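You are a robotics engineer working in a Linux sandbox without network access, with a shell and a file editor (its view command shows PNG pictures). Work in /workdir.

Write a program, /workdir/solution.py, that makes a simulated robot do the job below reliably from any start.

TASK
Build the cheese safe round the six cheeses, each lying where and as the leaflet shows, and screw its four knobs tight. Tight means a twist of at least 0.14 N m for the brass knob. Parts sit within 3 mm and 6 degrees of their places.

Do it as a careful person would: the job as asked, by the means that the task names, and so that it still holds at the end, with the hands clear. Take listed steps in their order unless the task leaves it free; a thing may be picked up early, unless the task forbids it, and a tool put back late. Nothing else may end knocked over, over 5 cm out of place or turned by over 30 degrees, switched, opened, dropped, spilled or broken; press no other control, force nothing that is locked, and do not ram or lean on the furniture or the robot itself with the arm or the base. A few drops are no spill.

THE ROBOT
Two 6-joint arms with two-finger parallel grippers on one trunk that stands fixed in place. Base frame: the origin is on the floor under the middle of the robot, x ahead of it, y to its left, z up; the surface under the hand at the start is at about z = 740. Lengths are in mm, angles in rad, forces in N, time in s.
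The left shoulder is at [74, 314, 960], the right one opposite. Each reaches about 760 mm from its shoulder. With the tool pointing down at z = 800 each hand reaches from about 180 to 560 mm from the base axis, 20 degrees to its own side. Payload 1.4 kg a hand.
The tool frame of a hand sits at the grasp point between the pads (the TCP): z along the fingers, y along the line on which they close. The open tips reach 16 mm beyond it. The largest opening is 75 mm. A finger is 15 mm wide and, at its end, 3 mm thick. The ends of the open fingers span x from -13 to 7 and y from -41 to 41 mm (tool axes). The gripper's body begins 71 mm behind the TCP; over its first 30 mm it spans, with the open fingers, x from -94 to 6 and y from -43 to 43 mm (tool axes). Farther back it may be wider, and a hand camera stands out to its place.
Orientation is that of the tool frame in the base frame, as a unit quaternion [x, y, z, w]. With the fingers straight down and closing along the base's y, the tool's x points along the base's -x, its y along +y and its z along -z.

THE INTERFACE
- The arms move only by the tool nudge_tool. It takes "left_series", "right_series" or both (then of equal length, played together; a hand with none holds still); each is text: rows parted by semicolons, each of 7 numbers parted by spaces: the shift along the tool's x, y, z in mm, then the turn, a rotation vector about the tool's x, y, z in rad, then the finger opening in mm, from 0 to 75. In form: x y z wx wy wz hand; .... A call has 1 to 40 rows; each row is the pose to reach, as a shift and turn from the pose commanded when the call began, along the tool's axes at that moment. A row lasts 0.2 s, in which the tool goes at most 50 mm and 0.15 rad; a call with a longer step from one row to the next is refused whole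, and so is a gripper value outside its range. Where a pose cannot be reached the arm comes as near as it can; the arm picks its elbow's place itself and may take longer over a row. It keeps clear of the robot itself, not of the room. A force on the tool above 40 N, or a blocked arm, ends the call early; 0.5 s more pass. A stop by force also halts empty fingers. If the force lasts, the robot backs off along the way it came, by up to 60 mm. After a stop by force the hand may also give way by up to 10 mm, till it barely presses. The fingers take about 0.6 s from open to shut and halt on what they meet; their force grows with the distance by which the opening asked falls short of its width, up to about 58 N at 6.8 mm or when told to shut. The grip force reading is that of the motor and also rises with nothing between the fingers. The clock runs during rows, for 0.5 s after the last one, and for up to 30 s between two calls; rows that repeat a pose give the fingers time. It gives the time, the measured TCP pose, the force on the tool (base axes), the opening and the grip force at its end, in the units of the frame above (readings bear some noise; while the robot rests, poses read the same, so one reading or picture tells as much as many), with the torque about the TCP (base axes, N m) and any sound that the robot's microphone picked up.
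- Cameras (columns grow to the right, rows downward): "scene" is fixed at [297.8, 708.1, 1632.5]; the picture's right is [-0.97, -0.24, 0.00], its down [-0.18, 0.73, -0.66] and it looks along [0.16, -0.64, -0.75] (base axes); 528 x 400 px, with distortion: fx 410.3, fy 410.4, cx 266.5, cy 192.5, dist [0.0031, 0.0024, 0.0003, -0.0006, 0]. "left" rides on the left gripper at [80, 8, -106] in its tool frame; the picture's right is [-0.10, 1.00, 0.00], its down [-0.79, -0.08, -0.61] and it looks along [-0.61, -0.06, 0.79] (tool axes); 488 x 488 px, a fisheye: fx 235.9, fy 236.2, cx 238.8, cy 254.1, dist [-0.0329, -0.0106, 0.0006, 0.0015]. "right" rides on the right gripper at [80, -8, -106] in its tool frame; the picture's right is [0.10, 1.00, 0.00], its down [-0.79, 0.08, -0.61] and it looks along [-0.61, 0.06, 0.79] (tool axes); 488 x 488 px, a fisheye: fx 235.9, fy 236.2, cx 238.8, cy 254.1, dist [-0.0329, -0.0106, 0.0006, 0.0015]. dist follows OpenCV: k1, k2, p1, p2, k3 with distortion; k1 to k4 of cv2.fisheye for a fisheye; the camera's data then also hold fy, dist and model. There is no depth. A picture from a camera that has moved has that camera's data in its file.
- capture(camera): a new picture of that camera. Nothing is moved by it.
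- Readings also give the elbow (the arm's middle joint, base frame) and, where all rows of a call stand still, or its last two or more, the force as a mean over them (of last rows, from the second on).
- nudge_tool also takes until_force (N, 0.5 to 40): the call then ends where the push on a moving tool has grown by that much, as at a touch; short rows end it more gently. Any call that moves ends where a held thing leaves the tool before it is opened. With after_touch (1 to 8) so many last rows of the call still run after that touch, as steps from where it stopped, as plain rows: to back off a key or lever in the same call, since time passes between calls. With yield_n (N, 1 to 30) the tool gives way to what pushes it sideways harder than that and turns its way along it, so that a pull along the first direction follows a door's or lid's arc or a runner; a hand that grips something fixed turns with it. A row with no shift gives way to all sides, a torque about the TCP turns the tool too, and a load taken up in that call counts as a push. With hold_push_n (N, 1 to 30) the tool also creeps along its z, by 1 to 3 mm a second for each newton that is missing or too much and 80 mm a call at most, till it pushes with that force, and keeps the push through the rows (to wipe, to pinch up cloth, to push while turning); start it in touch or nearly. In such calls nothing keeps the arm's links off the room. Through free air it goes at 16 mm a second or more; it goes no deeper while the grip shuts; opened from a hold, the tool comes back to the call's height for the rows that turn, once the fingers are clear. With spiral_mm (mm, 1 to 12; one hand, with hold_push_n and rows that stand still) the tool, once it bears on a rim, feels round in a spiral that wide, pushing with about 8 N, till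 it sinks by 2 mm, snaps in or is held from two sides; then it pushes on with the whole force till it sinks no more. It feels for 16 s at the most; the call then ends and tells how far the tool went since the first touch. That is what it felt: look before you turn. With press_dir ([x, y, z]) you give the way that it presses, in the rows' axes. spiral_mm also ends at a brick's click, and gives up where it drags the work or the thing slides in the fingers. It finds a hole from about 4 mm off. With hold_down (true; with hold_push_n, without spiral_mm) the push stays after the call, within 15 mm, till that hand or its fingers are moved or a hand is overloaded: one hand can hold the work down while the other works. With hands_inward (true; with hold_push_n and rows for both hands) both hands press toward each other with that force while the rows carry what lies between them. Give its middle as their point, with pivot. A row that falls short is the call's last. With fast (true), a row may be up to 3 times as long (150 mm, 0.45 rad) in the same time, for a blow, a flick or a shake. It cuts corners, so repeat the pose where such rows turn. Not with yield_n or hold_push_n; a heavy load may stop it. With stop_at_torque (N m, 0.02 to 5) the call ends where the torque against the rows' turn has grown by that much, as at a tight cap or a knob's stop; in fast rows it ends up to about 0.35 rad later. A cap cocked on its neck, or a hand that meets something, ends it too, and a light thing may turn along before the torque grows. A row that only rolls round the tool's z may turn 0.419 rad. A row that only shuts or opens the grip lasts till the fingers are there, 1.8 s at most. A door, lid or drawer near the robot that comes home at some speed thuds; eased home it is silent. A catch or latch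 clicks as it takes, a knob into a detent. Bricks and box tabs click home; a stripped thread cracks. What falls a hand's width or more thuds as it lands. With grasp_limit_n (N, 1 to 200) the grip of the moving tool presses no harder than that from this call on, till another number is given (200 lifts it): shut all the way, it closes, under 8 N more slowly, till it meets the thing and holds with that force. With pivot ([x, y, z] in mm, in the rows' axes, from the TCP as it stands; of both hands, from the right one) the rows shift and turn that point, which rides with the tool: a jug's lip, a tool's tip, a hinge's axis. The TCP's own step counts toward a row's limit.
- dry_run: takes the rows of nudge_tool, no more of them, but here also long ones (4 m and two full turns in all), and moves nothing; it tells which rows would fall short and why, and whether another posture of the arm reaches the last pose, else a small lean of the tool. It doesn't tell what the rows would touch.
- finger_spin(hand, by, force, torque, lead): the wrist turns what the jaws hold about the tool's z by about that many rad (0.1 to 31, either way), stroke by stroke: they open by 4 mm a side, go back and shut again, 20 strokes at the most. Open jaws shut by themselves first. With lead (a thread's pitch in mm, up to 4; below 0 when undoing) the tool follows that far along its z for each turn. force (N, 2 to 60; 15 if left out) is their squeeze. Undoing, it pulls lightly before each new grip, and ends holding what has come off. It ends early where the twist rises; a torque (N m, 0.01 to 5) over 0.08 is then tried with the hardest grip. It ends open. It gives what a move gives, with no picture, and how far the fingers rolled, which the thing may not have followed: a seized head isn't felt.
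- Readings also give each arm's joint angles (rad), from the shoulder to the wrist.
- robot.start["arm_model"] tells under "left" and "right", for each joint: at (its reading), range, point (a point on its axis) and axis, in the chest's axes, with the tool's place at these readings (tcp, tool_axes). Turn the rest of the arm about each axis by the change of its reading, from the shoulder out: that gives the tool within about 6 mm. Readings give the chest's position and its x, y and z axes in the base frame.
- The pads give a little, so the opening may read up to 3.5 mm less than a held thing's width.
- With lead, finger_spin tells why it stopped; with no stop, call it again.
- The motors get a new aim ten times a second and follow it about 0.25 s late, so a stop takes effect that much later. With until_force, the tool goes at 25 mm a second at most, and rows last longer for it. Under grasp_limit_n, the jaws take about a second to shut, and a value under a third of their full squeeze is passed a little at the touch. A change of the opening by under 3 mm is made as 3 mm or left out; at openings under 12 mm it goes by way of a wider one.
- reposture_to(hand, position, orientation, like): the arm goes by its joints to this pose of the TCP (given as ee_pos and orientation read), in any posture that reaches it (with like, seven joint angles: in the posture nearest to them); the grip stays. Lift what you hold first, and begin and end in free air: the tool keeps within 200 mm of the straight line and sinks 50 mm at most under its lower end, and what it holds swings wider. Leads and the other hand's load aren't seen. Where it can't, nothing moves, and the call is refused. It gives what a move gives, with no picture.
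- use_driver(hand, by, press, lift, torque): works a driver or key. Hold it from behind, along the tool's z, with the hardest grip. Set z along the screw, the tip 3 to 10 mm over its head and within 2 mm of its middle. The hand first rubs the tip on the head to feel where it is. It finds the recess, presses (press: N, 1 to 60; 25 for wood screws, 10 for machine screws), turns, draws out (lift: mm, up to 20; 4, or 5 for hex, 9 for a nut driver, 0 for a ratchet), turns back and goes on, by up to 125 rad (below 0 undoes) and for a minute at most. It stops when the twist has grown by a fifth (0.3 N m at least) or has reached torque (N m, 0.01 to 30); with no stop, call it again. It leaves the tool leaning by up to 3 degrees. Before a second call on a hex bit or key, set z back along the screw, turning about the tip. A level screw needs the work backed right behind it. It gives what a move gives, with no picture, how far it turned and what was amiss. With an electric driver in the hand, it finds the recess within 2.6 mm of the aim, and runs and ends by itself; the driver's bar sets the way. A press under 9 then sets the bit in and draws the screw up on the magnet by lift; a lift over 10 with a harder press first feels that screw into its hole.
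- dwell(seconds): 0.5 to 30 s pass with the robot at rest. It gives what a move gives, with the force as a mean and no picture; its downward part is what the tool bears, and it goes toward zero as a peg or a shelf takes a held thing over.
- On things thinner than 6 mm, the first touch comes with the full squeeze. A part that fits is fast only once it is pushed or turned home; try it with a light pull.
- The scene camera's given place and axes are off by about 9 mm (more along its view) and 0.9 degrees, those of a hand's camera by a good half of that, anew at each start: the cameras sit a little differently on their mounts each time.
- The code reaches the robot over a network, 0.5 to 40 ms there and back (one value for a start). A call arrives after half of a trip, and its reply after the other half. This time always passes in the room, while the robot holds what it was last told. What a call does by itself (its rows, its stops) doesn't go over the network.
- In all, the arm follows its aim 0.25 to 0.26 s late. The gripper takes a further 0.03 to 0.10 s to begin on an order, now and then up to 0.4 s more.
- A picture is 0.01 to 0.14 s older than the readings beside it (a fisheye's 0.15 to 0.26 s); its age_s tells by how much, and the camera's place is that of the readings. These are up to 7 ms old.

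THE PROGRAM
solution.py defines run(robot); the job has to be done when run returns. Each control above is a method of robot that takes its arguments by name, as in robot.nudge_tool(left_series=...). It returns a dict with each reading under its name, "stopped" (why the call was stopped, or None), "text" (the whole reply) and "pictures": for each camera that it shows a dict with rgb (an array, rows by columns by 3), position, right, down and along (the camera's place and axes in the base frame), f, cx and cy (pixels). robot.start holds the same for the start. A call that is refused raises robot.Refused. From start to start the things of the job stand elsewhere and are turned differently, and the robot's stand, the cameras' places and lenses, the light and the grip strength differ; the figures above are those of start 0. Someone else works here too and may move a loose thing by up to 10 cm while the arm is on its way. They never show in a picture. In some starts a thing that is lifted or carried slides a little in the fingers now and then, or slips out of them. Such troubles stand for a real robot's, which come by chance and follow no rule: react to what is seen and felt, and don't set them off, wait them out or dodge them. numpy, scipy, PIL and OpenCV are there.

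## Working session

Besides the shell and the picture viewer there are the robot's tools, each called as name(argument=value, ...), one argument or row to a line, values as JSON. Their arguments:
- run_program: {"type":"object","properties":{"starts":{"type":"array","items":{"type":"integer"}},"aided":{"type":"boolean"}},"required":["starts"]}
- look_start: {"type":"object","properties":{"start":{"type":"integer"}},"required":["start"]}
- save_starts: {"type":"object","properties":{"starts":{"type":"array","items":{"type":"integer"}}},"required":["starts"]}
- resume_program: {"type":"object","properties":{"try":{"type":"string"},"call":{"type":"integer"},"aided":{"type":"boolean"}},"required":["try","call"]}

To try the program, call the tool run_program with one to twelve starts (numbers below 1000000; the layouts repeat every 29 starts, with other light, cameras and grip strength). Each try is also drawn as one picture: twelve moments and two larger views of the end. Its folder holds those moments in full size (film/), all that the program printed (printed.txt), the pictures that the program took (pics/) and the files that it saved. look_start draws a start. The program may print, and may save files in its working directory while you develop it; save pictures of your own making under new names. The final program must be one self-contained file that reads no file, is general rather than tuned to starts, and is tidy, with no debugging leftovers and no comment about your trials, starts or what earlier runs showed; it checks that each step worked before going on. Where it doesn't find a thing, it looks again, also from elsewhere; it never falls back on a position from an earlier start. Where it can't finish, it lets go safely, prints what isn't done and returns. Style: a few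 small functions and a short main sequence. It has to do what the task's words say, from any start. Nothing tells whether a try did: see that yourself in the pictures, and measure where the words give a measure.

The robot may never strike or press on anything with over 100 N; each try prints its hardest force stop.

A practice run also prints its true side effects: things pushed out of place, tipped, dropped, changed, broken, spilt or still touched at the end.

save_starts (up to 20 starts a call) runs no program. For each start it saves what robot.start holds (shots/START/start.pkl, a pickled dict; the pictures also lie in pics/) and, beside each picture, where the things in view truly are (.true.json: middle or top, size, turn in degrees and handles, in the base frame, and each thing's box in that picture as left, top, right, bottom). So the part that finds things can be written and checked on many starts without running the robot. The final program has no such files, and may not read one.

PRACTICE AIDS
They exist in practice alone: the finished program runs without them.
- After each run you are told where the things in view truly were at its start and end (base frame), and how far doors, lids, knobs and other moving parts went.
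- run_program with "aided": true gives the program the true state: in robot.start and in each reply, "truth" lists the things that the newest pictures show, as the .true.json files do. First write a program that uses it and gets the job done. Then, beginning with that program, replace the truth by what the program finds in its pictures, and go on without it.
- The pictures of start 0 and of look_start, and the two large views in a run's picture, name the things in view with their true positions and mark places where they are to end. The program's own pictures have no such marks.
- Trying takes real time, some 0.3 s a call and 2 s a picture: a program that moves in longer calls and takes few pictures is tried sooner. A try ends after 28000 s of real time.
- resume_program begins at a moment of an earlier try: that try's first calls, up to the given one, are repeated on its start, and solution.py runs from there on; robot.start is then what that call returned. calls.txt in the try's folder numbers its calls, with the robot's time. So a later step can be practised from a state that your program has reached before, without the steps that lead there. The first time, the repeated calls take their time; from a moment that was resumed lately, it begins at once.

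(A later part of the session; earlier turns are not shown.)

View /workdir/tmp/m.png

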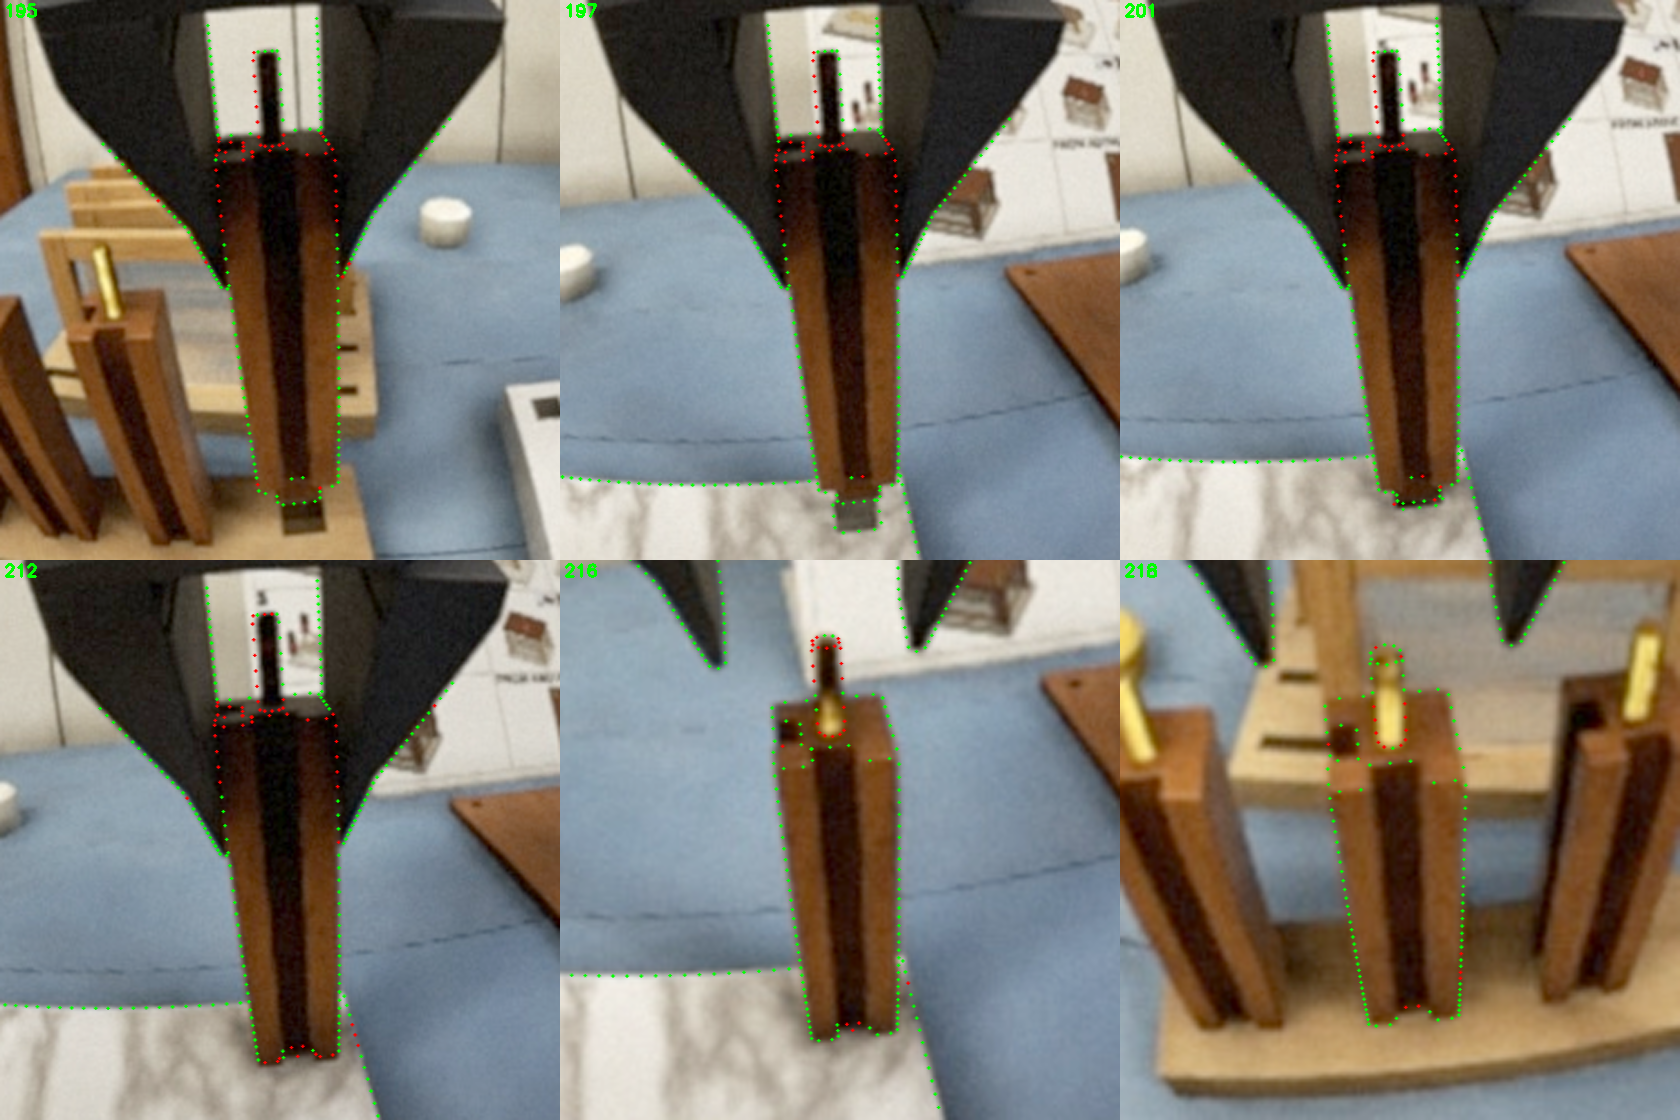

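```bash
cd /workdir && ls && wc -l src/* && cat src/a_*.py src/b_*.py
```

```text
ba.py
boot.py
build.sh
det.py
dev.py
dev0.py
dims.py
ed.py
fit2.py
fit3.py
fit4.py
fitarm.py
go.sh
kin.py
lay.py
pics
runs
shots
solution.py
src
start0
study.py
tmp
tools.py
z.py
  135 src/a_math.py
  198 src/b_shapes.py
  302 src/c_belief.py
   26 src/cam0.py
  156 src/d_find.py
   16 src/e1.py
  115 src/e_motion.py
  153 src/f_plan.py
  374 src/g_job.py
   75 src/k.py
   35 src/x0.py
   22 src/x1.py
   26 src/x2.py
   59 src/x_log.py
 1692 total
"""Builds the cheese safe with two arms, guided by the hand cameras.

Every part has a model. Its edges are fitted to each picture in one filter, which also learns the errors of the
arms and the camera mounts. Grasps and paths are planned on these models. Lengths are in mm, angles in rad.
"""
import itertools
from collections import namedtuple

import cv2
import numpy as np
from scipy.spatial import ConvexHull
from scipy.spatial.transform import Rotation

EX, EY, EZ = np.eye(3)
DEG = np.pi / 180
TABLE = 740.0


# ---------------------------------------------------------------- poses

def unit(v):
    return v / (np.linalg.norm(v, axis=-1, keepdims=True) + 1e-12)


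def rot(v):
    return cv2.Rodrigues(np.asarray(v, float))[0]


def rotvec(R):
    return Rotation.from_matrix(R).as_rotvec()


def pose(p=(0, 0, 0), R=None):
    T = np.eye(4)
    T[:3, 3] = p
    if R is not None:
        T[:3, :3] = R
    return T


def flat(x, y, z, yaw=0.0):
    return pose((x, y, z), rot(yaw * EZ))


def twist(x):
    return pose(x[:3], rot(x[3:]))


def inv(T):
    return pose(-T[:3, :3].T @ T[:3, 3], T[:3, :3].T)


def apply(T, P):
    return np.asarray(P, float) @ T[:3, :3].T + T[:3, 3]


def shifted(T, by):
    T = T.copy()
    T[..., :3, 3] += by
    return T


def yaw_of(T):
    return np.arctan2(T[1, 0], T[0, 0])


def gap(A, B):
    """The distance and the angle between two poses."""
    return np.linalg.norm(A[:3, 3] - B[:3, 3]), np.arccos(np.clip((np.sum(A[:3, :3] * B[:3, :3]) - 1) / 2, -1, 1))


def between(A, B, part):
    return pose(A[:3, 3] + (B[:3, 3] - A[:3, 3]) * part, rot(rotvec(B[:3, :3] @ A[:3, :3].T) * part) @ A[:3, :3])


# ---------------------------------------------------------------- arm kinematics

SIDE = {"left": 1.0, "right": -1.0}
Q_LOW = np.array([-2.583, -1.536, 0.035, -1.536, 0.035, -2.059])
Q_HIGH = np.array([3.019, 2.059, 3.054, 1.536, 3.107, 2.059])
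UPPER, FORE, FORE_BEND = 264.0, np.hypot(245.0, 60.0), np.arctan2(60.0, 245.0)
DOWN = np.diag([-1.0, 1.0, -1.0])


def chain(side, q):
    """Joint points, joint axes and tool pose for six joint angles."""
    links = (((60, 300 * side, 960), -side * EZ, q[0]), ((20, 0, 0), EY, q[1]), ((0, 0, 264), EY, q[2] - np.pi / 2),
             ((245, 0, 60), EY, q[3] - np.pi / 2), ((0, 0, -74), side * EX, q[4] - np.pi / 2),
             ((0, 0, 0), side * EZ, q[5]))
    p, R, points, axes = np.zeros(3), np.eye(3), [], []
    for step, axis, angle in links:
        p = p + R @ step
        points.append(p)
        axes.append(R @ axis)
        R = R @ rot(axis * angle)
    return np.array(points), np.array(axes), pose(p + R @ (-44.0, 0, -166.3), R @ DOWN)


def fk(side, q):
    return chain(side, q)[2]


def ik(side, T, error=0.0):
    """Joint angles (elbow up) for one or many tool poses, and how far inside the arm's limits they lie."""
    x, y, z = (T[..., :3, i] for i in range(3))
    wrist = T[..., :3, 3] - 44.0 * x - 166.3 * z - (60, 300 * side, 960)
    turn = np.arctan2(wrist[..., 1], wrist[..., 0])
    ahead, across = (np.stack([np.cos(a), np.sin(a), 0 * a], -1) for a in (turn, turn + np.pi / 2))
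    swing = np.arcsin(np.clip(np.sum(across * z, -1), -1, 1))
    pitch = np.arctan2(-np.sum(ahead * z, -1), -z[..., 2])
    roll = np.arctan2(-np.sum(across * x, -1), np.sum(across * y, -1))
    out, up = np.sum(ahead * wrist, -1) - 20 + 74 * np.sin(pitch), wrist[..., 2] + 74 * np.cos(pitch)
    span = np.hypot(out, up)
    bend = np.arccos(np.clip((span ** 2 - UPPER ** 2 - FORE ** 2) / (2 * UPPER * FORE), -1, 1))
    shoulder = np.arctan2(out, up) - np.arctan2(FORE * np.sin(bend), UPPER + FORE * np.cos(bend))
    elbow = bend + FORE_BEND
    q = np.stack([-side * turn, shoulder, elbow, pitch - shoulder - elbow + np.pi, side * swing + np.pi / 2,
                  side * roll], -1) - error
    return q, np.minimum(np.minimum(q - Q_LOW, Q_HIGH - q).min(-1), (UPPER + FORE - span) / 100)


def gravity(points, axes, T):
    """The torque of the arm's own weight at each joint (N m)."""
    centres = np.array([(points[1] + points[2]) / 2, (points[2] + points[3]) / 2, (points[3] + points[4]) / 2,
                        *apply(T, [(-44, 0, -150), (-40, 0, -90)])])
    lever = (centres[None] - points[:, None]) * np.triu(np.ones((6, 6)))[:, 1:, None]
    moment = np.array([1.24, 0.85, 0.46, 0.35, 0.6]) @ lever * 9.81e-3
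    return moment[:, 0] * axes[:, 1] - moment[:, 1] * axes[:, 0]


def tool_frame(yaw, tilt=0.0, lean=0.0):
    """Fingers down with the camera behind them as seen along `yaw`, the tips swung ahead and to the left."""
    return rot(yaw * EZ) @ rot(-tilt * EY) @ rot(lean * EX) @ DOWN


# ---------------------------------------------------------------- shapes

# The tone of a top face (log brightness, log red over blue, greenness), then how much each of these varies.
PAINTS = {
    "table": (4.75, -0.25, 0.02, 0.45, 0.12, 0.04), "marble": (5.33, 0.1, 0.02, 0.3, 0.11, 0.04),
    "mat": (5.15, 0.68, 0.21, 0.3, 0.2, 0.07), "hole": (3.9, 0.35, 0.05, 0.6, 0.4, 0.1),
    "pine": (4.85, 0.8, 0.11, 0.42, 0.25, 0.06), "teak": (4.3, 1.2, 0.03, 0.42, 0.33, 0.12),
    "brass": (4.4, 1.2, 0.33, 0.7, 0.4, 0.15), "white": (5.45, 0.13, 0.03, 0.3, 0.13, 0.04),
    "yellow": (5.0, 1.2, 0.39, 0.35, 0.28, 0.08), "orange": (5.05, 1.05, 0.2, 0.35, 0.28, 0.07),
    "grey": (5.15, 0.09, 0.01, 0.3, 0.11, 0.04), "black": (3.6, 0.2, 0.02, 0.55, 0.25, 0.07),
    "vague": (4.7, 0.2, 0.04, 0.6, 0.5, 0.1)}
PAINT = {name: i for i, name in enumerate(PAINTS)}
TONES = np.array(list(PAINTS.values()))


def rect(a, b, x=0.0, y=0.0):
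    return np.array([(-a, -b), (a, -b), (a, b), (-a, b)]) + (x, y)


def disc(r, x=0.0, y=0.0, n=20):
    a = np.arange(n) * 2 * np.pi / n
    return np.column_stack([np.cos(a), np.sin(a)]) * r * (1 + 3.3 / n ** 2) + (x, y)


def rounded(a, r):
    arcs = [k * np.pi / 2 + np.linspace(np.pi, 1.5 * np.pi, 4) for k in range(4)]
    return np.vstack([c + r * np.column_stack([np.cos(t), np.sin(t)]) for c, t in zip(rect(a - r, a - r), arcs)])


class Solid:
    """A body lofted through counter-clockwise outlines at rising heights; one outline alone makes a marking."""

    def __init__(self, paint, *levels, at=np.eye(4)):
        self.paint = PAINT[paint]
        self.rings = apply(at, [np.column_stack([outline, np.full(len(outline), z)]) for z, outline in levels])
        self.up = at[:3, 2]
        corners = self.rings.reshape(-1, 3)
        hull = ConvexHull(corners if len(levels) > 1 else np.vstack([corners, corners - 0.1 * self.up]))
        self.planes = hull.equations[np.unique(hull.equations.round(3) + 0.0, axis=0, return_index=True)[1]]
        self.centre = (corners.min(0) + corners.max(0)) / 2
        self.radius = np.linalg.norm(corners - self.centre, axis=1).max()

    def edges(self):
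        """Start, end, and the normals of the faces on the left and on the right of each edge."""
        ring, after = self.rings, np.roll(self.rings, -1, 1)
        walls = unit(np.cross(after[1:] - ring[:-1], ring[1:] - after[:-1]))
        cap = np.broadcast_to(self.up, ring[:1].shape)
        faces = np.concatenate([-cap, walls, cap])
        around = np.stack([ring, after, faces[1:], faces[:-1]], 2).reshape(-1, 4, 3)
        upward = np.stack([ring[:-1], ring[1:], np.roll(walls, 1, 1), walls], 2).reshape(-1, 4, 3)
        edges = np.concatenate([around, upward])
        return edges[np.sum(np.cross(edges[:, 2], edges[:, 3]) * (edges[:, 1] - edges[:, 0]), 1) > -1e-6]

    def distance(self, P):
        return (P @ self.planes[:, :3].T + self.planes[:, 3]).max(-1)

    def hit(self, origin, rays):
        """How far each ray goes till it meets the body's hull, and the normal there."""
        along = rays @ self.planes[:, :3].T + 1e-12
        t = -(self.planes[:, :3] @ origin + self.planes[:, 3]) / along
        entry = np.where(along < 0, t, -np.inf)
        near = entry.max(1)
        met = (near > 0) & (near < np.where(along > 0, t, np.inf).min(1))
        return np.where(met, near, np.inf), self.planes[entry.argmax(1), :3]


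def prism(paint, outline, low, high):
    return Solid(paint, (low, outline), (high, outline))


class Shape:
    """Solids with points spread along their edges."""

    def __init__(self, solids, step=4.0):
        self.solids, rows = solids, []
        for k, solid in enumerate(solids):
            for a, b, left, right in solid.edges():
                length = np.linalg.norm(b - a)
                n = max(int(length / step), int(length > 1.4))
                rows += [(*(a + (b - a) * (i + 0.5) / n), *unit(b - a), *left, *right, k) for i in range(n)]
        rows = np.array(rows)
        for k, solid in enumerate(solids):
            aside = 0.4 * (rows[:, 6:9] - rows[:, 9:12])
            seam = np.minimum(solid.distance(rows[:, :3] + aside), solid.distance(rows[:, :3] - aside)) < 0
            same = [j != k and solids[j].paint == solid.paint for j in rows[:, 12].astype(int)]
            rows = rows[~(seam & same)]
        self.points, self.along, self.left, self.right = (rows[:, i:i + 3] for i in (0, 3, 6, 9))
        self.solid = rows[:, 12].astype(int)
        self.paint = np.array([s.paint for s in solids])[self.solid]
        self.low, self.high = self.points.min(0), self.points.max(0)
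        cloud = np.vstack([s.rings.reshape(-1, 3) for s in solids] + [self.points])
        self.cloud = cloud[np.unique(cloud // 5, axis=0, return_index=True)[1]]

    def distance(self, P):
        return np.min([s.distance(P) for s in self.solids if len(s.rings) > 1], 0)


CORNERS = rect(100.0, 75.0)
BASE_TOP, POST_HEIGHT, TENON, STUD, ROOF_THICK, PANEL_HEIGHT, SHELF_TOP, KNOB_HEIGHT = 24, 110, 15, 22, 10, 108, 56, 22
RACK_TOP, POST_RACK_TOP = 20, 22


def base_shape(half=120, half_y=95, socket=8.8, mat=24.9, pitch=52.3, cx=100, cy=75, top=BASE_TOP):
    return Shape([prism("marble", rect(half, half_y), 0, top)]
                 + [Solid("hole", (top + 0.1, rect(socket, socket, *c))) for c in rect(cx, cy)]
                 + [Solid("mat", (top + 0.2, disc(mat, x, n=28))) for x in (-pitch, 0, pitch)], 5)


def post_shape(half=13, groove=4.9, floor=6.8, height=POST_HEIGHT, stud=2.9, tip=STUD, tenon=7.5, depth=TENON):
    a, g, f = half, groove, floor
    blocks = ((-a, -a, f, f), (f, -a, a, -g), (-a, f, -g, a), (g, g, a, a))
    return Shape([prism("teak", [(x, y), (X, y), (X, Y), (x, Y)], 0, height) for x, y, X, Y in blocks]
                 + [prism("teak", rect(tenon, tenon), -depth, 0), prism("brass", disc(stud, n=10), height, height + tip)], 3.5)


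def panel_shape(half, bar=13, thick=4, height=PANEL_HEIGHT, stile=14):
    inner = half - stile
    return Shape([prism("pine", rect(stile / 2, thick, s * (half - stile / 2)), 0, height) for s in (-1, 1)]
                 + [prism("pine", rect(inner, thick), z, z + bar) for z in (0, height - bar)]
                 + [prism("vague", rect(inner, 0.3), bar, height - bar)], 5)


def shelf_shape(half=85, half_y=60, slat=6.75, thick=11.6, rail=9.5, drop=11.6, leg=10, top=SHELF_TOP):
    ys = np.linspace(slat - half_y, half_y - slat, 4)
    return Shape([prism("pine", rect(half, slat, 0, y), top - thick, top) for y in ys]
                 + [prism("pine", rect(rail / 2, half_y, s * (half - rail / 2)), top - drop, top) for s in (-1, 1)]
                 + [prism("pine", rect(leg / 2, leg / 2, *c), 0, top - drop)
                    for c in rect(half - leg / 2, half_y - leg / 2)], 5)


def roof_shape(half=116, half_y=91, thick=ROOF_THICK, hole=4.5, handle=11.8, top=37, bevel=2.6, cx=100, cy=75):
    return Shape([prism("teak", rect(half, half_y), 0, thick),
                  Solid("pine", (thick, disc(handle)), (top - bevel, disc(handle)), (top, disc(handle - bevel)))]
                 + [Solid("hole", (thick + 0.1, disc(hole, *c, n=12))) for c in rect(cx, cy)], 5)


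def round_shape(paint, r, height, bevel, drop, foot=3.0):
    return Shape([Solid(paint, (0, disc(r - foot)), (foot, disc(r)), (height - drop, disc(r)),
                        (height, disc(r - bevel)))], 3)


def square_shape(half=23, r=6.5, height=24.3, bevel=3):
    return Shape([Solid("orange", (0, rounded(half - bevel, r - bevel)), (bevel, rounded(half, r)),
                        (height - bevel, rounded(half, r)), (height, rounded(half - bevel, r - bevel)))], 3)


def pyramid_shape(half=22.8, r=4.7, top=12, height=38, skirt=13):
    return Shape([Solid("grey", (0, rounded(half, r)), (skirt, rounded(half, r)), (height, rounded(top, r)))], 3)


def heart_shape(half=24.8, long=45, height=24):
    t = -np.arange(32) * np.pi / 16
    y = 13 * np.cos(t) - 5 * np.cos(2 * t) - 2 * np.cos(3 * t) - np.cos(4 * t)
    outline = np.column_stack([half * np.sin(t) ** 3, (y + 2.54) * long / 28.92])
    return Shape([prism("white", outline, 0, height)], 3)


def log_shape(r=16, half=36, height=29, bevel=2, mid=13.2):
    def section(radius):
        return np.clip(disc(radius, 0, mid, 14), (-99, r - radius), (99, height - r + radius))
    return Shape([Solid("grey", (-half, section(r - bevel)), (bevel - half, section(r)), (half - bevel, section(r)),
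                        (half, section(r - bevel)), at=pose(R=rot(np.pi / 2 * EX)))], 3)


def post_rack_shape(half=100, half_y=28, top=POST_RACK_TOP, socket=8.8):
    return Shape([prism("pine", rect(half, half_y), 0, top)]
                 + [Solid("hole", (top + 0.1, rect(socket, socket, x))) for x in (-75, -25, 25, 75)], 5)


def panel_rack_shape(half=102.5, half_y=76, top=RACK_TOP, slot=94.6, wide=5):
    return Shape([prism("pine", rect(half, half_y), 0, top)]
                 + [Solid("hole", (top + 0.1, rect(slot, wide, 0, y))) for y in (-57, -19, 19, 57)], 6)


def finger_shape(side, n0=6.0, f0=-6.9, t0=2.8, n1=6.25, t1=7.55, z1=-11.4, n2=6.45, t2=19.2, z2=-40, slope=0.84, back=0.03, p0=0.15):
    def level(z, near, thick):
        far, pad = f0 - slope * (16 - z), p0 + back * (16 - z)
        outline = np.array([(far, pad), (near, pad), (near, thick), (far, thick)]) * (1, side)
        return z, outline[::side]
    return Shape([Solid("black", level(z1, n1, t1), level(16, n0, t0)), Solid("black", level(z2, n2, t2), level(z1, n1, t1)),
                  Solid("vague", level(-69, 7, 25), level(-52, 7, 25), level(z2 + 1, n2, t2 - 0.5))], 2.0)


def palm_shape():
    return Shape([prism("vague", rect(51, 45, -44), -90, -63), prism("vague", disc(32, -44, n=10), -200, -90),
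                  prism("vague", rect(15, 15, 95), -135, -110), prism("vague", rect(47, 5, 35), -140, -120)]
                 + [Solid("vague", (-62.5, rect(51, y, -44))) for y in (10, 28)], 6)


SHAPES = {
    "base": base_shape(), "post": post_shape(), "short": panel_shape(67), "long": panel_shape(92),
    "shelf": shelf_shape(), "roof": roof_shape(), "knob": round_shape("brass", 11, KNOB_HEIGHT, 4, 4, 0.5),
    "white": round_shape("white", 23, 34, 4, 4), "yellow": round_shape("yellow", 23, 26, 4, 4),
    "square": square_shape(), "pyramid": pyramid_shape(), "heart": heart_shape(), "log": log_shape(),
    "post rack": post_rack_shape(), "panel rack": panel_rack_shape(),
    "finger+": finger_shape(1), "finger-": finger_shape(-1), "palm": palm_shape()}
```

```bash
cd /workdir && cat src/c_*.py src/d_*.py
```

```text
# ---------------------------------------------------------------- what is known, and how pictures improve it

def spread(*values):
    """Six standard deviations from three in mm and three in degrees."""
    return np.array(values, float) * (1, 1, 1, DEG, DEG, DEG)


def lying(shift, turn):
    return spread(shift, shift, 0.25, 0.15, 0.15, turn)


class Belief:
    """The mean and covariance of all small unknown errors: of the arms, the cameras and the things."""

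    def __init__(self):
        self.mean, self.cov = np.zeros(0), np.zeros((0, 0))
        self.things, self.arms = [], []

    def add(self, n):
        self.mean, self.cov = np.pad(self.mean, (0, n)), np.pad(self.cov, (0, n))
        return slice(len(self.mean) - n, len(self.mean))

    def reset(self, index, sigma):
        self.mean[index] = self.cov[index] = self.cov[:, index] = 0
        self.cov[index, index] = np.diag(np.square(sigma))

    def bodies(self):
        placed = [t for t in self.things if t.known and getattr(t.parent, "known", True)]
        return placed + [part for arm in self.arms for part in arm.parts]


class Frame:
    """An uncertain pose that rides on a parent frame (None: the room)."""

    def __init__(self, belief, kind=None):
        self.belief, self.kind, self.shape, self.index = belief, kind, SHAPES.get(kind), belief.add(6)
        self.parent, self.pivot, self.rest, self.known = None, np.eye(4), np.eye(4), False

    def put(self, parent, local, sigma, pivot=None):
        self.parent, self.pivot, self.known = parent, local if pivot is None else pivot, True
        self.rest = inv(self.pivot) @ local
        self.belief.reset(self.index, sigma)
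        return self

    def move_to(self, parent, sigma, pivot=None):
        self.put(parent, self.pose() if parent is None else inv(parent.pose()) @ self.pose(), sigma, pivot)

    def local(self):
        return self.pivot @ twist(self.belief.mean[self.index]) @ self.rest

    def pose(self):
        return self.local() if self.parent is None else self.parent.pose() @ self.local()

    def jacobian(self):
        """How the frame moves in the room (as a twist) with each unknown."""
        J = np.zeros((6, len(self.belief.mean))) if self.parent is None else self.parent.jacobian()
        G = self.pose() @ inv(self.rest)
        R = G[:3, :3]
        J[:, self.index] = np.block([[R, np.cross(G[:3, 3], R.T).T], [0 * R, R]])
        return J

    def rides_on(self, frame):
        return self is frame or (self.parent is not None and self.parent.rides_on(frame))

    def with_riders(self):
        return [t for t in self.belief.things if t is self or (t.known and t.rides_on(self))]


class Linkage:
    """An arm whose true joint angles differ from the readings by offsets, sag, and a part that comes and goes."""

    OFFSET = np.array([0.4, 0.4, 0.5, 3.0, 1.6, 3.5]) * DEG
    SAG = np.array([0.0, 0.05, 0.05, 0.4, 0.4, 0.3]) * DEG
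    SLACK = np.array([0.06, 0.06, 0.08, 0.15, 0.15, 0.3]) * DEG

    def __init__(self, belief, side, q, mount):
        self.belief, self.side, self.q, self.mount, self.tints = belief, side, q, mount, []
        self.offset, self.sag, self.slack = belief.add(6), belief.add(6), belief.add(6)
        self.foot, self.camera = Frame(belief), Frame(belief)
        self.parts = [Frame(belief, kind).put(self, np.eye(4), np.zeros(6)) for kind in ("finger+", "finger-", "palm")]
        for index, sigma in ((self.offset, self.OFFSET), (self.sag, 0.6 * self.SAG), (self.slack, self.SLACK)):
            belief.reset(index, sigma)
        self.foot.put(None, np.eye(4), spread(2.5, 2.5, 3, 0.3, 0.8, 0), pose((60, 300 * side, 920)))
        self.camera.put(self, mount, spread(4, 4, 5, 0.4, 0.4, 0.4))
        points, axes, T = chain(side, ik(side, pose((400, 300 * side, 800), DOWN))[0])
        tie = np.eye(len(belief.mean))  # the readings are true where the hand points down ahead of the shoulder
        tie[self.foot.index, self.offset][:3] = np.cross(T[:3, 3] - points, axes).T
        belief.cov = tie @ belief.cov @ tie.T
        self.set_reading(q, 75.0)
        belief.arms.append(self)

    def set_reading(self, q, width):
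        b, keep = self.belief, np.exp(-np.abs(q - self.q).sum() / 0.6)
        b.mean[self.slack] *= keep
        b.cov[self.slack] *= keep
        b.cov[:, self.slack] *= keep
        b.cov[self.slack, self.slack] += np.diag(self.SLACK ** 2 * (1 - keep ** 2))
        self.q, self.width, self.load, self.cache = q, width, gravity(*chain(self.side, q)), (None, None)
        for finger, sign in zip(self.parts, (1, -1)):
            finger.pivot = pose(sign * width / 2 * EY)

    def error(self, load):
        x = self.belief.mean
        return x[self.offset] + x[self.slack] + (self.SAG + x[self.sag]) * load

    def links(self):
        if self.cache[0] != self.belief.mean.tobytes():
            F, (points, axes, T) = self.foot.pose(), chain(self.side, self.q + self.error(self.load))
            self.cache = self.belief.mean.tobytes(), (apply(F, points), axes @ F[:3, :3].T, F @ T)
        return self.cache[1]

    def pose(self):
        return self.links()[2]

    def jacobian(self):
        points, axes, _ = self.links()
        J, S = self.foot.jacobian(), np.hstack([np.cross(points, axes), axes]).T
        J[:, self.offset], J[:, self.slack], J[:, self.sag] = S, S, S * self.load
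        return J

    def rides_on(self, frame):
        return self is frame


def link_balls(points, axes):
    """Centres and radii of balls that cover an arm from its shoulder to its wrist."""
    upper, fore = np.linspace(points[1], points[2], 6), np.linspace(points[2], points[3], 7)
    return np.vstack([upper, fore, points[4], points[4] + 45 * unit(np.cross(points[4] - points[3], axes[3]))]), 45.0


def tone(rgb):
    """Log brightness, log red over blue, and greenness."""
    r, g, b = np.moveaxis(np.log(rgb + 10), -1, 0)
    return np.stack([np.log(rgb.mean(-1) + 10), r - b, g - (r + b) / 2], -1)


class Picture:
    """A fisheye picture, with the readings of both arms at its time."""

    def __init__(self, data, arm):
        self.arm, self.readings = arm, [(a.q, a.width) for a in arm.belief.arms]
        self.focal, self.centre = np.array([data["f"], data["fy"]]), np.array([data["cx"], data["cy"]])
        self.dist, self.raw, self.centre = data["dist"], data["rgb"], self.centre + (1.3, 0.3)
        self.rgb = cv2.GaussianBlur(self.raw.astype(np.float32), (0, 0), 0.6)
        tones = tone(self.rgb[20:230:3, 60:430:3]).reshape(-1, 3)
        arm.tints.append(np.percentile(tones[tones[:, 0] >= np.median(tones[:, 0]), 1], 20))
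        self.cast = np.array([0, np.median(arm.tints) + 0.29, 0])

    def recall(self):
        """Sets the arms' models as they stood for this picture."""
        for arm, reading in zip(self.arm.belief.arms, self.readings):
            arm.set_reading(*reading)
        return self

    def project(self, X):
        r = np.hypot(X[..., 0], X[..., 1]) + 1e-9
        angle = np.arctan2(r, X[..., 2])
        bent = angle * np.polyval([*self.dist[::-1], 1], np.minimum(angle, 1.5) ** 2)
        return X[..., :2] * (bent / r)[..., None] * self.focal + self.centre

    def shows(self, uv):
        return np.linalg.norm(uv - 243.5, axis=-1) < 233

    def tones(self, rgb):
        return tone(rgb) - self.cast * np.clip((252 - rgb.max(-1, keepdims=True)) / 20, 0, 1)

    def colours(self, uv):
        return cv2.remap(self.rgb, uv.astype(np.float32), None, cv2.INTER_CUBIC).clip(0, 255)


def cast_rays(picture, rays, owner=None, solid=None):
    """Distance, paint and upward share of the normal of what each ray meets first, its own solid aside."""
    belief, eye = picture.arm.belief, picture.arm.camera.pose()[:3, 3]
    depth = np.where(rays[:, 2] < -0.05, (TABLE - eye[2]) / np.minimum(rays[:, 2], -0.05), 1e4)
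    on_table = np.all(np.abs(eye[:2] + depth[:, None] * rays[:, :2] - (470, -50)) < (340, 600), 1)
    paint, upward = np.where(on_table, PAINT["table"], PAINT["vague"]), np.ones(len(rays))
    for body in belief.bodies():
        T = body.pose()
        origin, local = apply(inv(T), eye), rays @ T[:3, :3]
        for k, s in enumerate(body.shape.solids):
            to_centre = s.centre - origin
            near = np.maximum(local @ to_centre, 0) ** 2 > to_centre @ to_centre - s.radius ** 2
            near = np.flatnonzero(near if owner is None else near & ((owner != id(body)) | (solid != k)))
            if len(near):
                t, normal = s.hit(origin, local[near])
                first = t < depth[near]
                near = near[first]
                depth[near], paint[near], upward[near] = t[first], s.paint, normal[first] @ T[2, :3]
    for arm in belief.arms:
        if arm is not picture.arm:
            centres, radius = link_balls(*arm.links()[:2])
            t = rays @ (centres - eye).T
            t = np.where((t > 0) & (np.sum((centres - eye) ** 2, 1) - t ** 2 < radius ** 2), t, np.inf).min(1)
            paint[t < depth] = PAINT["vague"]
            depth = np.minimum(depth, t)
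    return depth, paint, upward


def expected(paint, upward):
    tones = TONES[paint]
    tones[:, 0] -= np.where(paint == PAINT["black"], 0, 0.7 * (1 - np.clip(upward, 0, 1)))
    return tones


def visible_edges(picture, bodies):
    """For each body, the edge points in view and the tones expected on their left and right."""
    C, rows = picture.arm.camera.pose(), []
    for body in bodies:
        T, s = body.pose(), body.shape
        to_eye = apply(inv(T), C[:3, 3]) - s.points
        far = np.linalg.norm(to_eye, axis=1)
        left, right = np.sum(s.left * to_eye, 1) / far, np.sum(s.right * to_eye, 1) / far
        crease = np.sum(s.left * s.right, 1) < 0.8
        use = (np.maximum(left, right) > 0) & (crease | (np.minimum(left, right) < 0)) & (far < 750)
        use &= picture.shows(picture.project(apply(inv(C) @ T, s.points))) & (s.paint != PAINT["vague"])
        i = np.flatnonzero(use)
        rows.append((i, np.full(len(i), id(body)), s.solid[i], s.paint[i], -unit(to_eye[i]) @ T[:3, :3].T, far[i],
                     np.column_stack([left[i], right[i]]), np.column_stack([s.left[i], s.right[i]]).reshape(-1, 2, 3) @ T[2, :3]))
    index, owner, solid, paint, rays, far, facing, upward = map(np.concatenate, zip(*rows))
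    depth, behind, behind_up = cast_rays(picture, rays, owner, solid)
    sides = np.stack([expected(np.where(facing[:, k] > 0, paint, behind),
                               np.where(facing[:, k] > 0, upward[:, k], behind_up)) for k in (0, 1)], 1)
    contrast = np.linalg.norm((sides[:, 0, :3] - sides[:, 1, :3]) / (0.3, 0.3, 0.15), axis=1)
    sliver = (facing.min(1) > 0) & (facing.min(1) < 0.12)
    seen = (depth > far - 2.0) & (contrast > 1) & ~sliver & ((behind != PAINT["vague"]) | (depth > far + 10) | (facing.min(1) > 0))
    return {b: (index[m], sides[m]) for b in bodies for m in [seen & (owner == id(b))] if m.sum() >= 6}


def edge_geometry(picture, body, index):
    """Where edge points fall in the picture, the edges' normals there, and how they shift with a twist of the body."""
    C, T = picture.arm.camera.pose(), body.pose()
    X = apply(T, body.shape.points[index])
    seen = apply(inv(C), X)
    uv = picture.project(seen)
    slope = (picture.project(seen[:, None] + 0.01 * C[:3, :3]) - uv[:, None]) / 0.01
    along = unit(np.einsum("ni,nij->nj", body.shape.along[index] @ T[:3, :3].T, slope))
    normal = along[:, ::-1] * (-1, 1)
    g = np.einsum("nij,nj->ni", slope, normal)
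    return uv, normal, np.hstack([g, np.cross(X, g)])


def search_edges(picture, uv, normal, sides, sigma):
    """The likeliest edge on each normal: its offset in pixels and the belief in it."""
    reach = int(2.5 * sigma.max()) + 2
    steps = np.arange(-2 * reach - 4, 2 * reach + 5) / 2
    profile = picture.colours(uv[:, None] + steps[:, None] * normal[:, None])
    tones, steps = picture.tones(profile), steps[4:-4]
    rise = np.linalg.norm(profile[:, 2:] - profile[:, :-2], axis=2)
    before, here, after = rise[:, 2:-4], rise[:, 3:-3], rise[:, 4:-2]
    offset = steps + 0.25 * np.clip((after - before) / np.maximum(2 * here - before - after, 1e-6), -1, 1)
    offset -= 0.2 * np.tanh(2 * (tones[:, :-8, 0] - tones[:, 8:, 0]))
    strength = (here / (profile[:, 4:-4].mean(2) + 25) / 0.1) ** 2
    misfit = sum(np.minimum((((t - sides[:, k, None, :3]) / sides[:, k, None, 3:]) ** 2).sum(2), 9)
                 for k, t in enumerate((tones[:, :-8], tones[:, 8:])))
    chance = ((here > before) & (here >= after)) * strength / (1 + strength) * np.exp(-misfit / 4)
    chance *= np.exp(-0.5 * (offset / sigma[:, None]) ** 2)
    best = np.arange(len(uv)), chance.argmax(1)
    return offset[best], chance[best] / (chance.sum(1) + 0.04)


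def fit(picture, bodies, rounds=7, widest=12.0, jolt=0.0):
    """Fits the bodies' edges to the picture, updates the belief, and tells how well each body matched (0 to 1)."""
    belief, camera = picture.arm.belief, picture.arm.camera
    prior, scores, cov = belief.mean, {}, belief.cov
    belief.mean = prior + jolt
    for n in range(rounds):
        if n in (0, rounds // 2, rounds - 2):
            edges = visible_edges(picture, bodies)
        H, pull, eye = np.zeros_like(cov), np.zeros_like(prior), camera.jacobian()
        for body, (index, sides) in edges.items():
            uv, normal, J = edge_geometry(picture, body, index)
            A = body.jacobian() - eye
            doubt = np.sqrt(np.maximum(np.sum(J @ (A @ belief.cov @ A.T) * J, 1), 0))
            sigma = np.hypot(0.7, np.minimum(doubt, widest) * max(0, 1 - n / (rounds - 2.0)) ** 2)
            offset, weight = search_edges(picture, uv, normal, sides, sigma)
            scores[body] = weight.mean(), len(index)
            weight *= min(1, 25 / (weight.sum() + 1e-6)) / (0.6 * sigma) ** 2
            H += A.T @ (J.T * weight) @ J @ A
            pull += A.T @ (J.T @ (weight * offset))
        cov = np.linalg.solve(np.eye(len(H)) + belief.cov @ H, belief.cov)
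        belief.mean = prior + cov @ (pull + H @ (belief.mean - prior))
    belief.cov = (cov + cov.T) / 2
    return scores


def overall(scores):
    return sum(match * n for match, n in scores) / (sum(n for _, n in scores) + 3)


def best_fit(picture, bodies, tries, enough=0.7):
    """Fits from several starting points, drawn from the belief, till one matches well."""
    belief, rng, results = picture.arm.belief, np.random.default_rng(0), []
    mean, cov = belief.mean, belief.cov
    while len(results) < tries and not (results and results[-1][0] > enough):
        belief.mean, belief.cov = mean, cov
        jolt = rng.multivariate_normal(0 * mean, cov, check_valid="ignore") if results else 0.0
        scores = fit(picture, bodies, 12, 8 if results else 12, jolt)
        results.append((overall(scores.values()), belief.mean, belief.cov))
    match, belief.mean, belief.cov = max(results, key=lambda result: result[0])
    return match


# ---------------------------------------------------------------- finding things on the table

CELL = 3.0
GRID = np.stack(np.meshgrid(np.arange(90, 880, CELL), np.arange(-760, 690, CELL), indexing="ij"), -1)
SYMMETRY = {"knob": 0, "white": 0, "yellow": 0, "square": 4, "pyramid": 4, "heart": 1, "post": 1}


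def hidden_by(picture, bodies):
    """The pixels that these bodies or the other arm cover."""
    C, mask = picture.arm.camera.pose(), np.zeros(picture.raw.shape[:2], np.uint8)
    clouds = [apply(inv(C) @ b.pose(), s.rings.reshape(-1, 3)) for b in bodies for s in b.shape.solids if len(s.rings) > 1]
    for arm in picture.arm.belief.arms:
        centres, radius = link_balls(*arm.links()[:2])
        clouds += [c + radius * np.vstack([np.eye(3), -np.eye(3)]) for c in apply(inv(C), centres) if arm is not picture.arm]
    for X in clouds:
        if np.linalg.norm(X.mean(0)) > 50 and X[:, 2].min() > -40:
            X = X[::len(X) // 40 + 1]
            cv2.fillConvexPoly(mask, cv2.convexHull(picture.project((X[:, None] + X).reshape(-1, 3)).astype(np.int32)), 1)
    return cv2.dilate(mask, np.ones((3, 3))) > 0


class Overhead:
    """Maps from above: how much each spot, at a given height, looks like a given paint in some pictures."""

    def __init__(self, pictures):
        self.views, self.spots, self.maps = [], {}, {}
        for picture in pictures:
            C, tones = picture.recall().arm.camera.pose(), picture.tones(picture.rgb)
            clear = picture.shows(np.moveaxis(np.indices(tones.shape[:2]), 0, 2))
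            clear &= ~hidden_by(picture, picture.arm.belief.bodies())
            light, blue, green = np.median(tones[clear & (np.abs(tones[..., 1] + 0.3) < 0.12) & (tones[..., 0] > 4)], 0)
            dark = 10 / np.exp(tones[..., 0])
            misfit = ((np.maximum(tones[..., 1] - blue * (1 - dark + 10 / np.exp(light)), 0) / (0.08 + 0.3 * dark)) ** 2
                      + ((tones[..., 2] - green) / (0.04 + 0.2 * dark)) ** 2 + (np.maximum(tones[..., 0] - light, 0) / 0.25) ** 4)
            self.views.append((picture, C, np.dstack([tones, 1 / (1 + (misfit / 4) ** 2), clear]).astype(np.float32)))

    def level(self, height):
        """For each picture, the tones and the likeness to the table over the grid, and their weight."""
        if height not in self.spots:
            self.spots[height] = []
            for picture, C, layers in self.views:
                X = apply(inv(C), np.dstack([GRID, np.full(GRID.shape[:2], TABLE + height)]))
                far, seen = np.linalg.norm(X, axis=2), cv2.remap(layers, picture.project(X).astype(np.float32), None, 1)
                weight = seen[..., 4] * (350 / far) ** 3 * (C[2, 3] - TABLE) / far
                self.spots[height].append((seen[..., :3], seen[..., 3], weight.astype(np.float32)))
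        return self.spots[height]

    def likeness(self, paint, height):
        if (paint, height) not in self.maps:
            total, weights = 0.005 * (paint == PAINT["table"]), 0.01
            for tones, table, weight in self.level(height):
                misfit = np.sum(((tones - TONES[paint, :3]) / TONES[paint, 3:] / (1.8, 1.3, 1.3)) ** 2, 2)
                total += weight * (1.4 * table if paint == PAINT["table"] else (1 - table ** 2) / (1 + (misfit / 6) ** 2))
                weights += weight
            self.maps[paint, height] = np.minimum(total / weights, 1).astype(np.float32)
        return self.maps[paint, height]

    def table_top(self, things):
        """Where the table's top is, with all that lies on it."""
        seen = cv2.morphologyEx(np.uint8(self.likeness(PAINT["table"], 0) > 0.5), cv2.MORPH_OPEN, np.ones((3, 3)))
        _, labels, stats, _ = cv2.connectedComponentsWithStats(seen)
        top = (labels == 1 + stats[1:, -1].argmax()) | covered(things)
        top[:int(np.percentile(top.argmax(0)[top.sum(0) > 100], 85))] = False  # the robot's stand is as blue
        return cv2.morphologyEx(np.pad(np.uint8(top), 20), cv2.MORPH_CLOSE, np.ones((35, 35)))[20:-20, 20:-20] > 0

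    def candidates(self, thing, allowed, count):
        """The poses on the table at which the maps look most like the thing."""
        inside, around = top_view(thing)
        folds = SYMMETRY.get(thing.kind, 2)
        yaws = np.arange(0, 2 * np.pi / folds, (4 if thing.shape.high[0] > 60 else 12) * DEG) if folds else [0.0]

        def match(marks, yaw):
            total = np.zeros(np.add(GRID.shape[:2], 120), np.float32)
            for x, y, height, paint in marks:
                i, j = 60 - np.round(rot(yaw * EZ)[:2, :2] @ (x, y) / CELL).astype(int)
                total[i:i + len(GRID), j:j + GRID.shape[1]] += self.likeness(paint, height)
            return total[60:-60, 60:-60] / len(marks)
        scores, found = np.array([(match(inside, a) * match(around, a)) ** 2 for a in yaws]) * allowed, []
        while len(found) < count and scores.max() > 0.02:
            k, i, j = np.unravel_index(scores.argmax(), scores.shape)
            found.append((flat(*GRID[i, j], TABLE, yaws[k]), scores.max()))
            turn = np.abs(np.angle(np.exp(1j * folds * (np.array(yaws) - yaws[k])))) / max(folds, 1)
            scores[turn < 0.5, max(i - 5, 0):i + 6, max(j - 5, 0):j + 7] = 0
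        return found


def top_view(thing):
    """Marks (x, y, height, paint) on a thing and its riders as seen from above, and on the table round it."""
    shape = thing.shape
    low, high = shape.low[:2] - 14, shape.high[:2] + 14
    step = np.clip((high - low).max() / 60, 1, 3)
    xy = np.stack(np.meshgrid(*(np.arange(a, b, step) for a, b in zip(low, high)), indexing="ij"), -1)
    height, paint = np.zeros(xy.shape[:2]), np.zeros(xy.shape[:2], np.uint8)
    rays = unit(np.dstack([xy, np.full(xy.shape[:2], -1e5)])).reshape(-1, 3)
    for part in thing.with_riders():
        T = inv(part.pose()) @ thing.pose()
        for solid in part.shape.solids:
            z = 1e5 + (solid.hit(apply(T, 1e5 * EZ), rays @ T[:3, :3].T)[0] * rays[:, 2]).reshape(height.shape)
            paint[z > height], height = solid.paint, np.maximum(height, z)
    depth, away = (cv2.distanceTransform(m.astype(np.uint8), cv2.DIST_L2, 3) * step for m in (paint > 0, paint == 0))
    marks, pick = np.dstack([xy, np.round(height / 8) * 8, paint]), np.random.default_rng(0).permutation
    rim = (depth > 2) & ((depth < 10) | (paint == PAINT["mat"]) | (height > 100))
    inside = [pick(marks[(paint == p) & rim])[:60] for p in np.unique(paint[rim]) if p not in (PAINT["hole"], PAINT["brass"] * (height.max() > 100))]
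    around = pick(marks[(away > 3) & (away < 9)])[:50]
    around[:, 2] = np.round(shape.high[2] / 12) * 8
    return ([(x, y, z, int(p)) for x, y, z, p in group] for group in (np.vstack(inside), around))


def footprint(thing, T=None):
    low, high = thing.shape.low, thing.shape.high
    corners = rect(*(high - low)[:2] / 2, *(high + low)[:2] / 2)
    return apply(thing.pose() if T is None else T, np.column_stack([corners, np.zeros(4)]))[:, :2]


def covered(things, T=None):
    mask = np.zeros(GRID.shape[:2], np.uint8)
    for thing in things:
        cv2.fillConvexPoly(mask, np.round((footprint(thing, T) - GRID[0, 0]) / CELL)[:, ::-1].astype(np.int32), 1)
    return mask > 0


def try_pose(thing, T, pictures, sigma):
    """Fits a thing from a guessed pose in the pictures that show it best, and tells how well it matched."""
    thing.put(None, T, sigma)
    group, worth = thing.with_riders(), []
    for picture in pictures:
        far = np.linalg.norm(picture.recall().arm.camera.pose()[:3, 3] - T[:3, 3])
        worth.append(sum(len(index) for index, _ in visible_edges(picture, group).values()) / far ** 2)
    best = [pictures[i] for i in np.argsort(worth)[::-1][:3] if worth[i] > 0]
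    effort = (12, 12) if sigma[0] > 10 else (7, 5)
    return overall([score for picture in best for score in fit(picture.recall(), group, *effort).values()])


def find(things, pictures, sigma=lying(3, 5), least=0.55):
    """Looks for things that lie on the table; the best matches claim their places first."""
    belief, offers = things[0].belief, []
    for thing in things:
        thing.known = False
    overhead = Overhead(pictures)
    others = [t for t in belief.things if t.known and t.parent is None]
    for kind in dict.fromkeys(t.kind for t in things):
        alike = [t for t in things if t.kind == kind]
        free = ~covered(others) & (overhead.table_top(others) | (alike[0].shape.high[0] > 60))
        guesses = overhead.candidates(alike[0], free, len(alike) + 3)
        if "rack" in kind:
            guesses += [(T @ flat(0, 0, 0, np.pi), likeness) for T, likeness in guesses]
        for T, likeness in guesses:
            saved = belief.mean.copy(), belief.cov.copy()
            match = try_pose(alike[0], T, pictures, sigma)
            offers.append((match + 0.3 * likeness, match, kind, T, alike[0].pose()))
            (belief.mean, belief.cov), alike[0].known = saved, False
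    for _, match, kind, guess, T in sorted(offers, key=lambda offer: -offer[0]):
        thing = next((t for t in things if t.kind == kind and not t.known), None)
        if thing and match > least and all(np.linalg.norm((t.pose() - T)[:2, 3]) > 20 for t in things if t.known):
            try_pose(thing, guess, pictures, sigma)
    return offers
```

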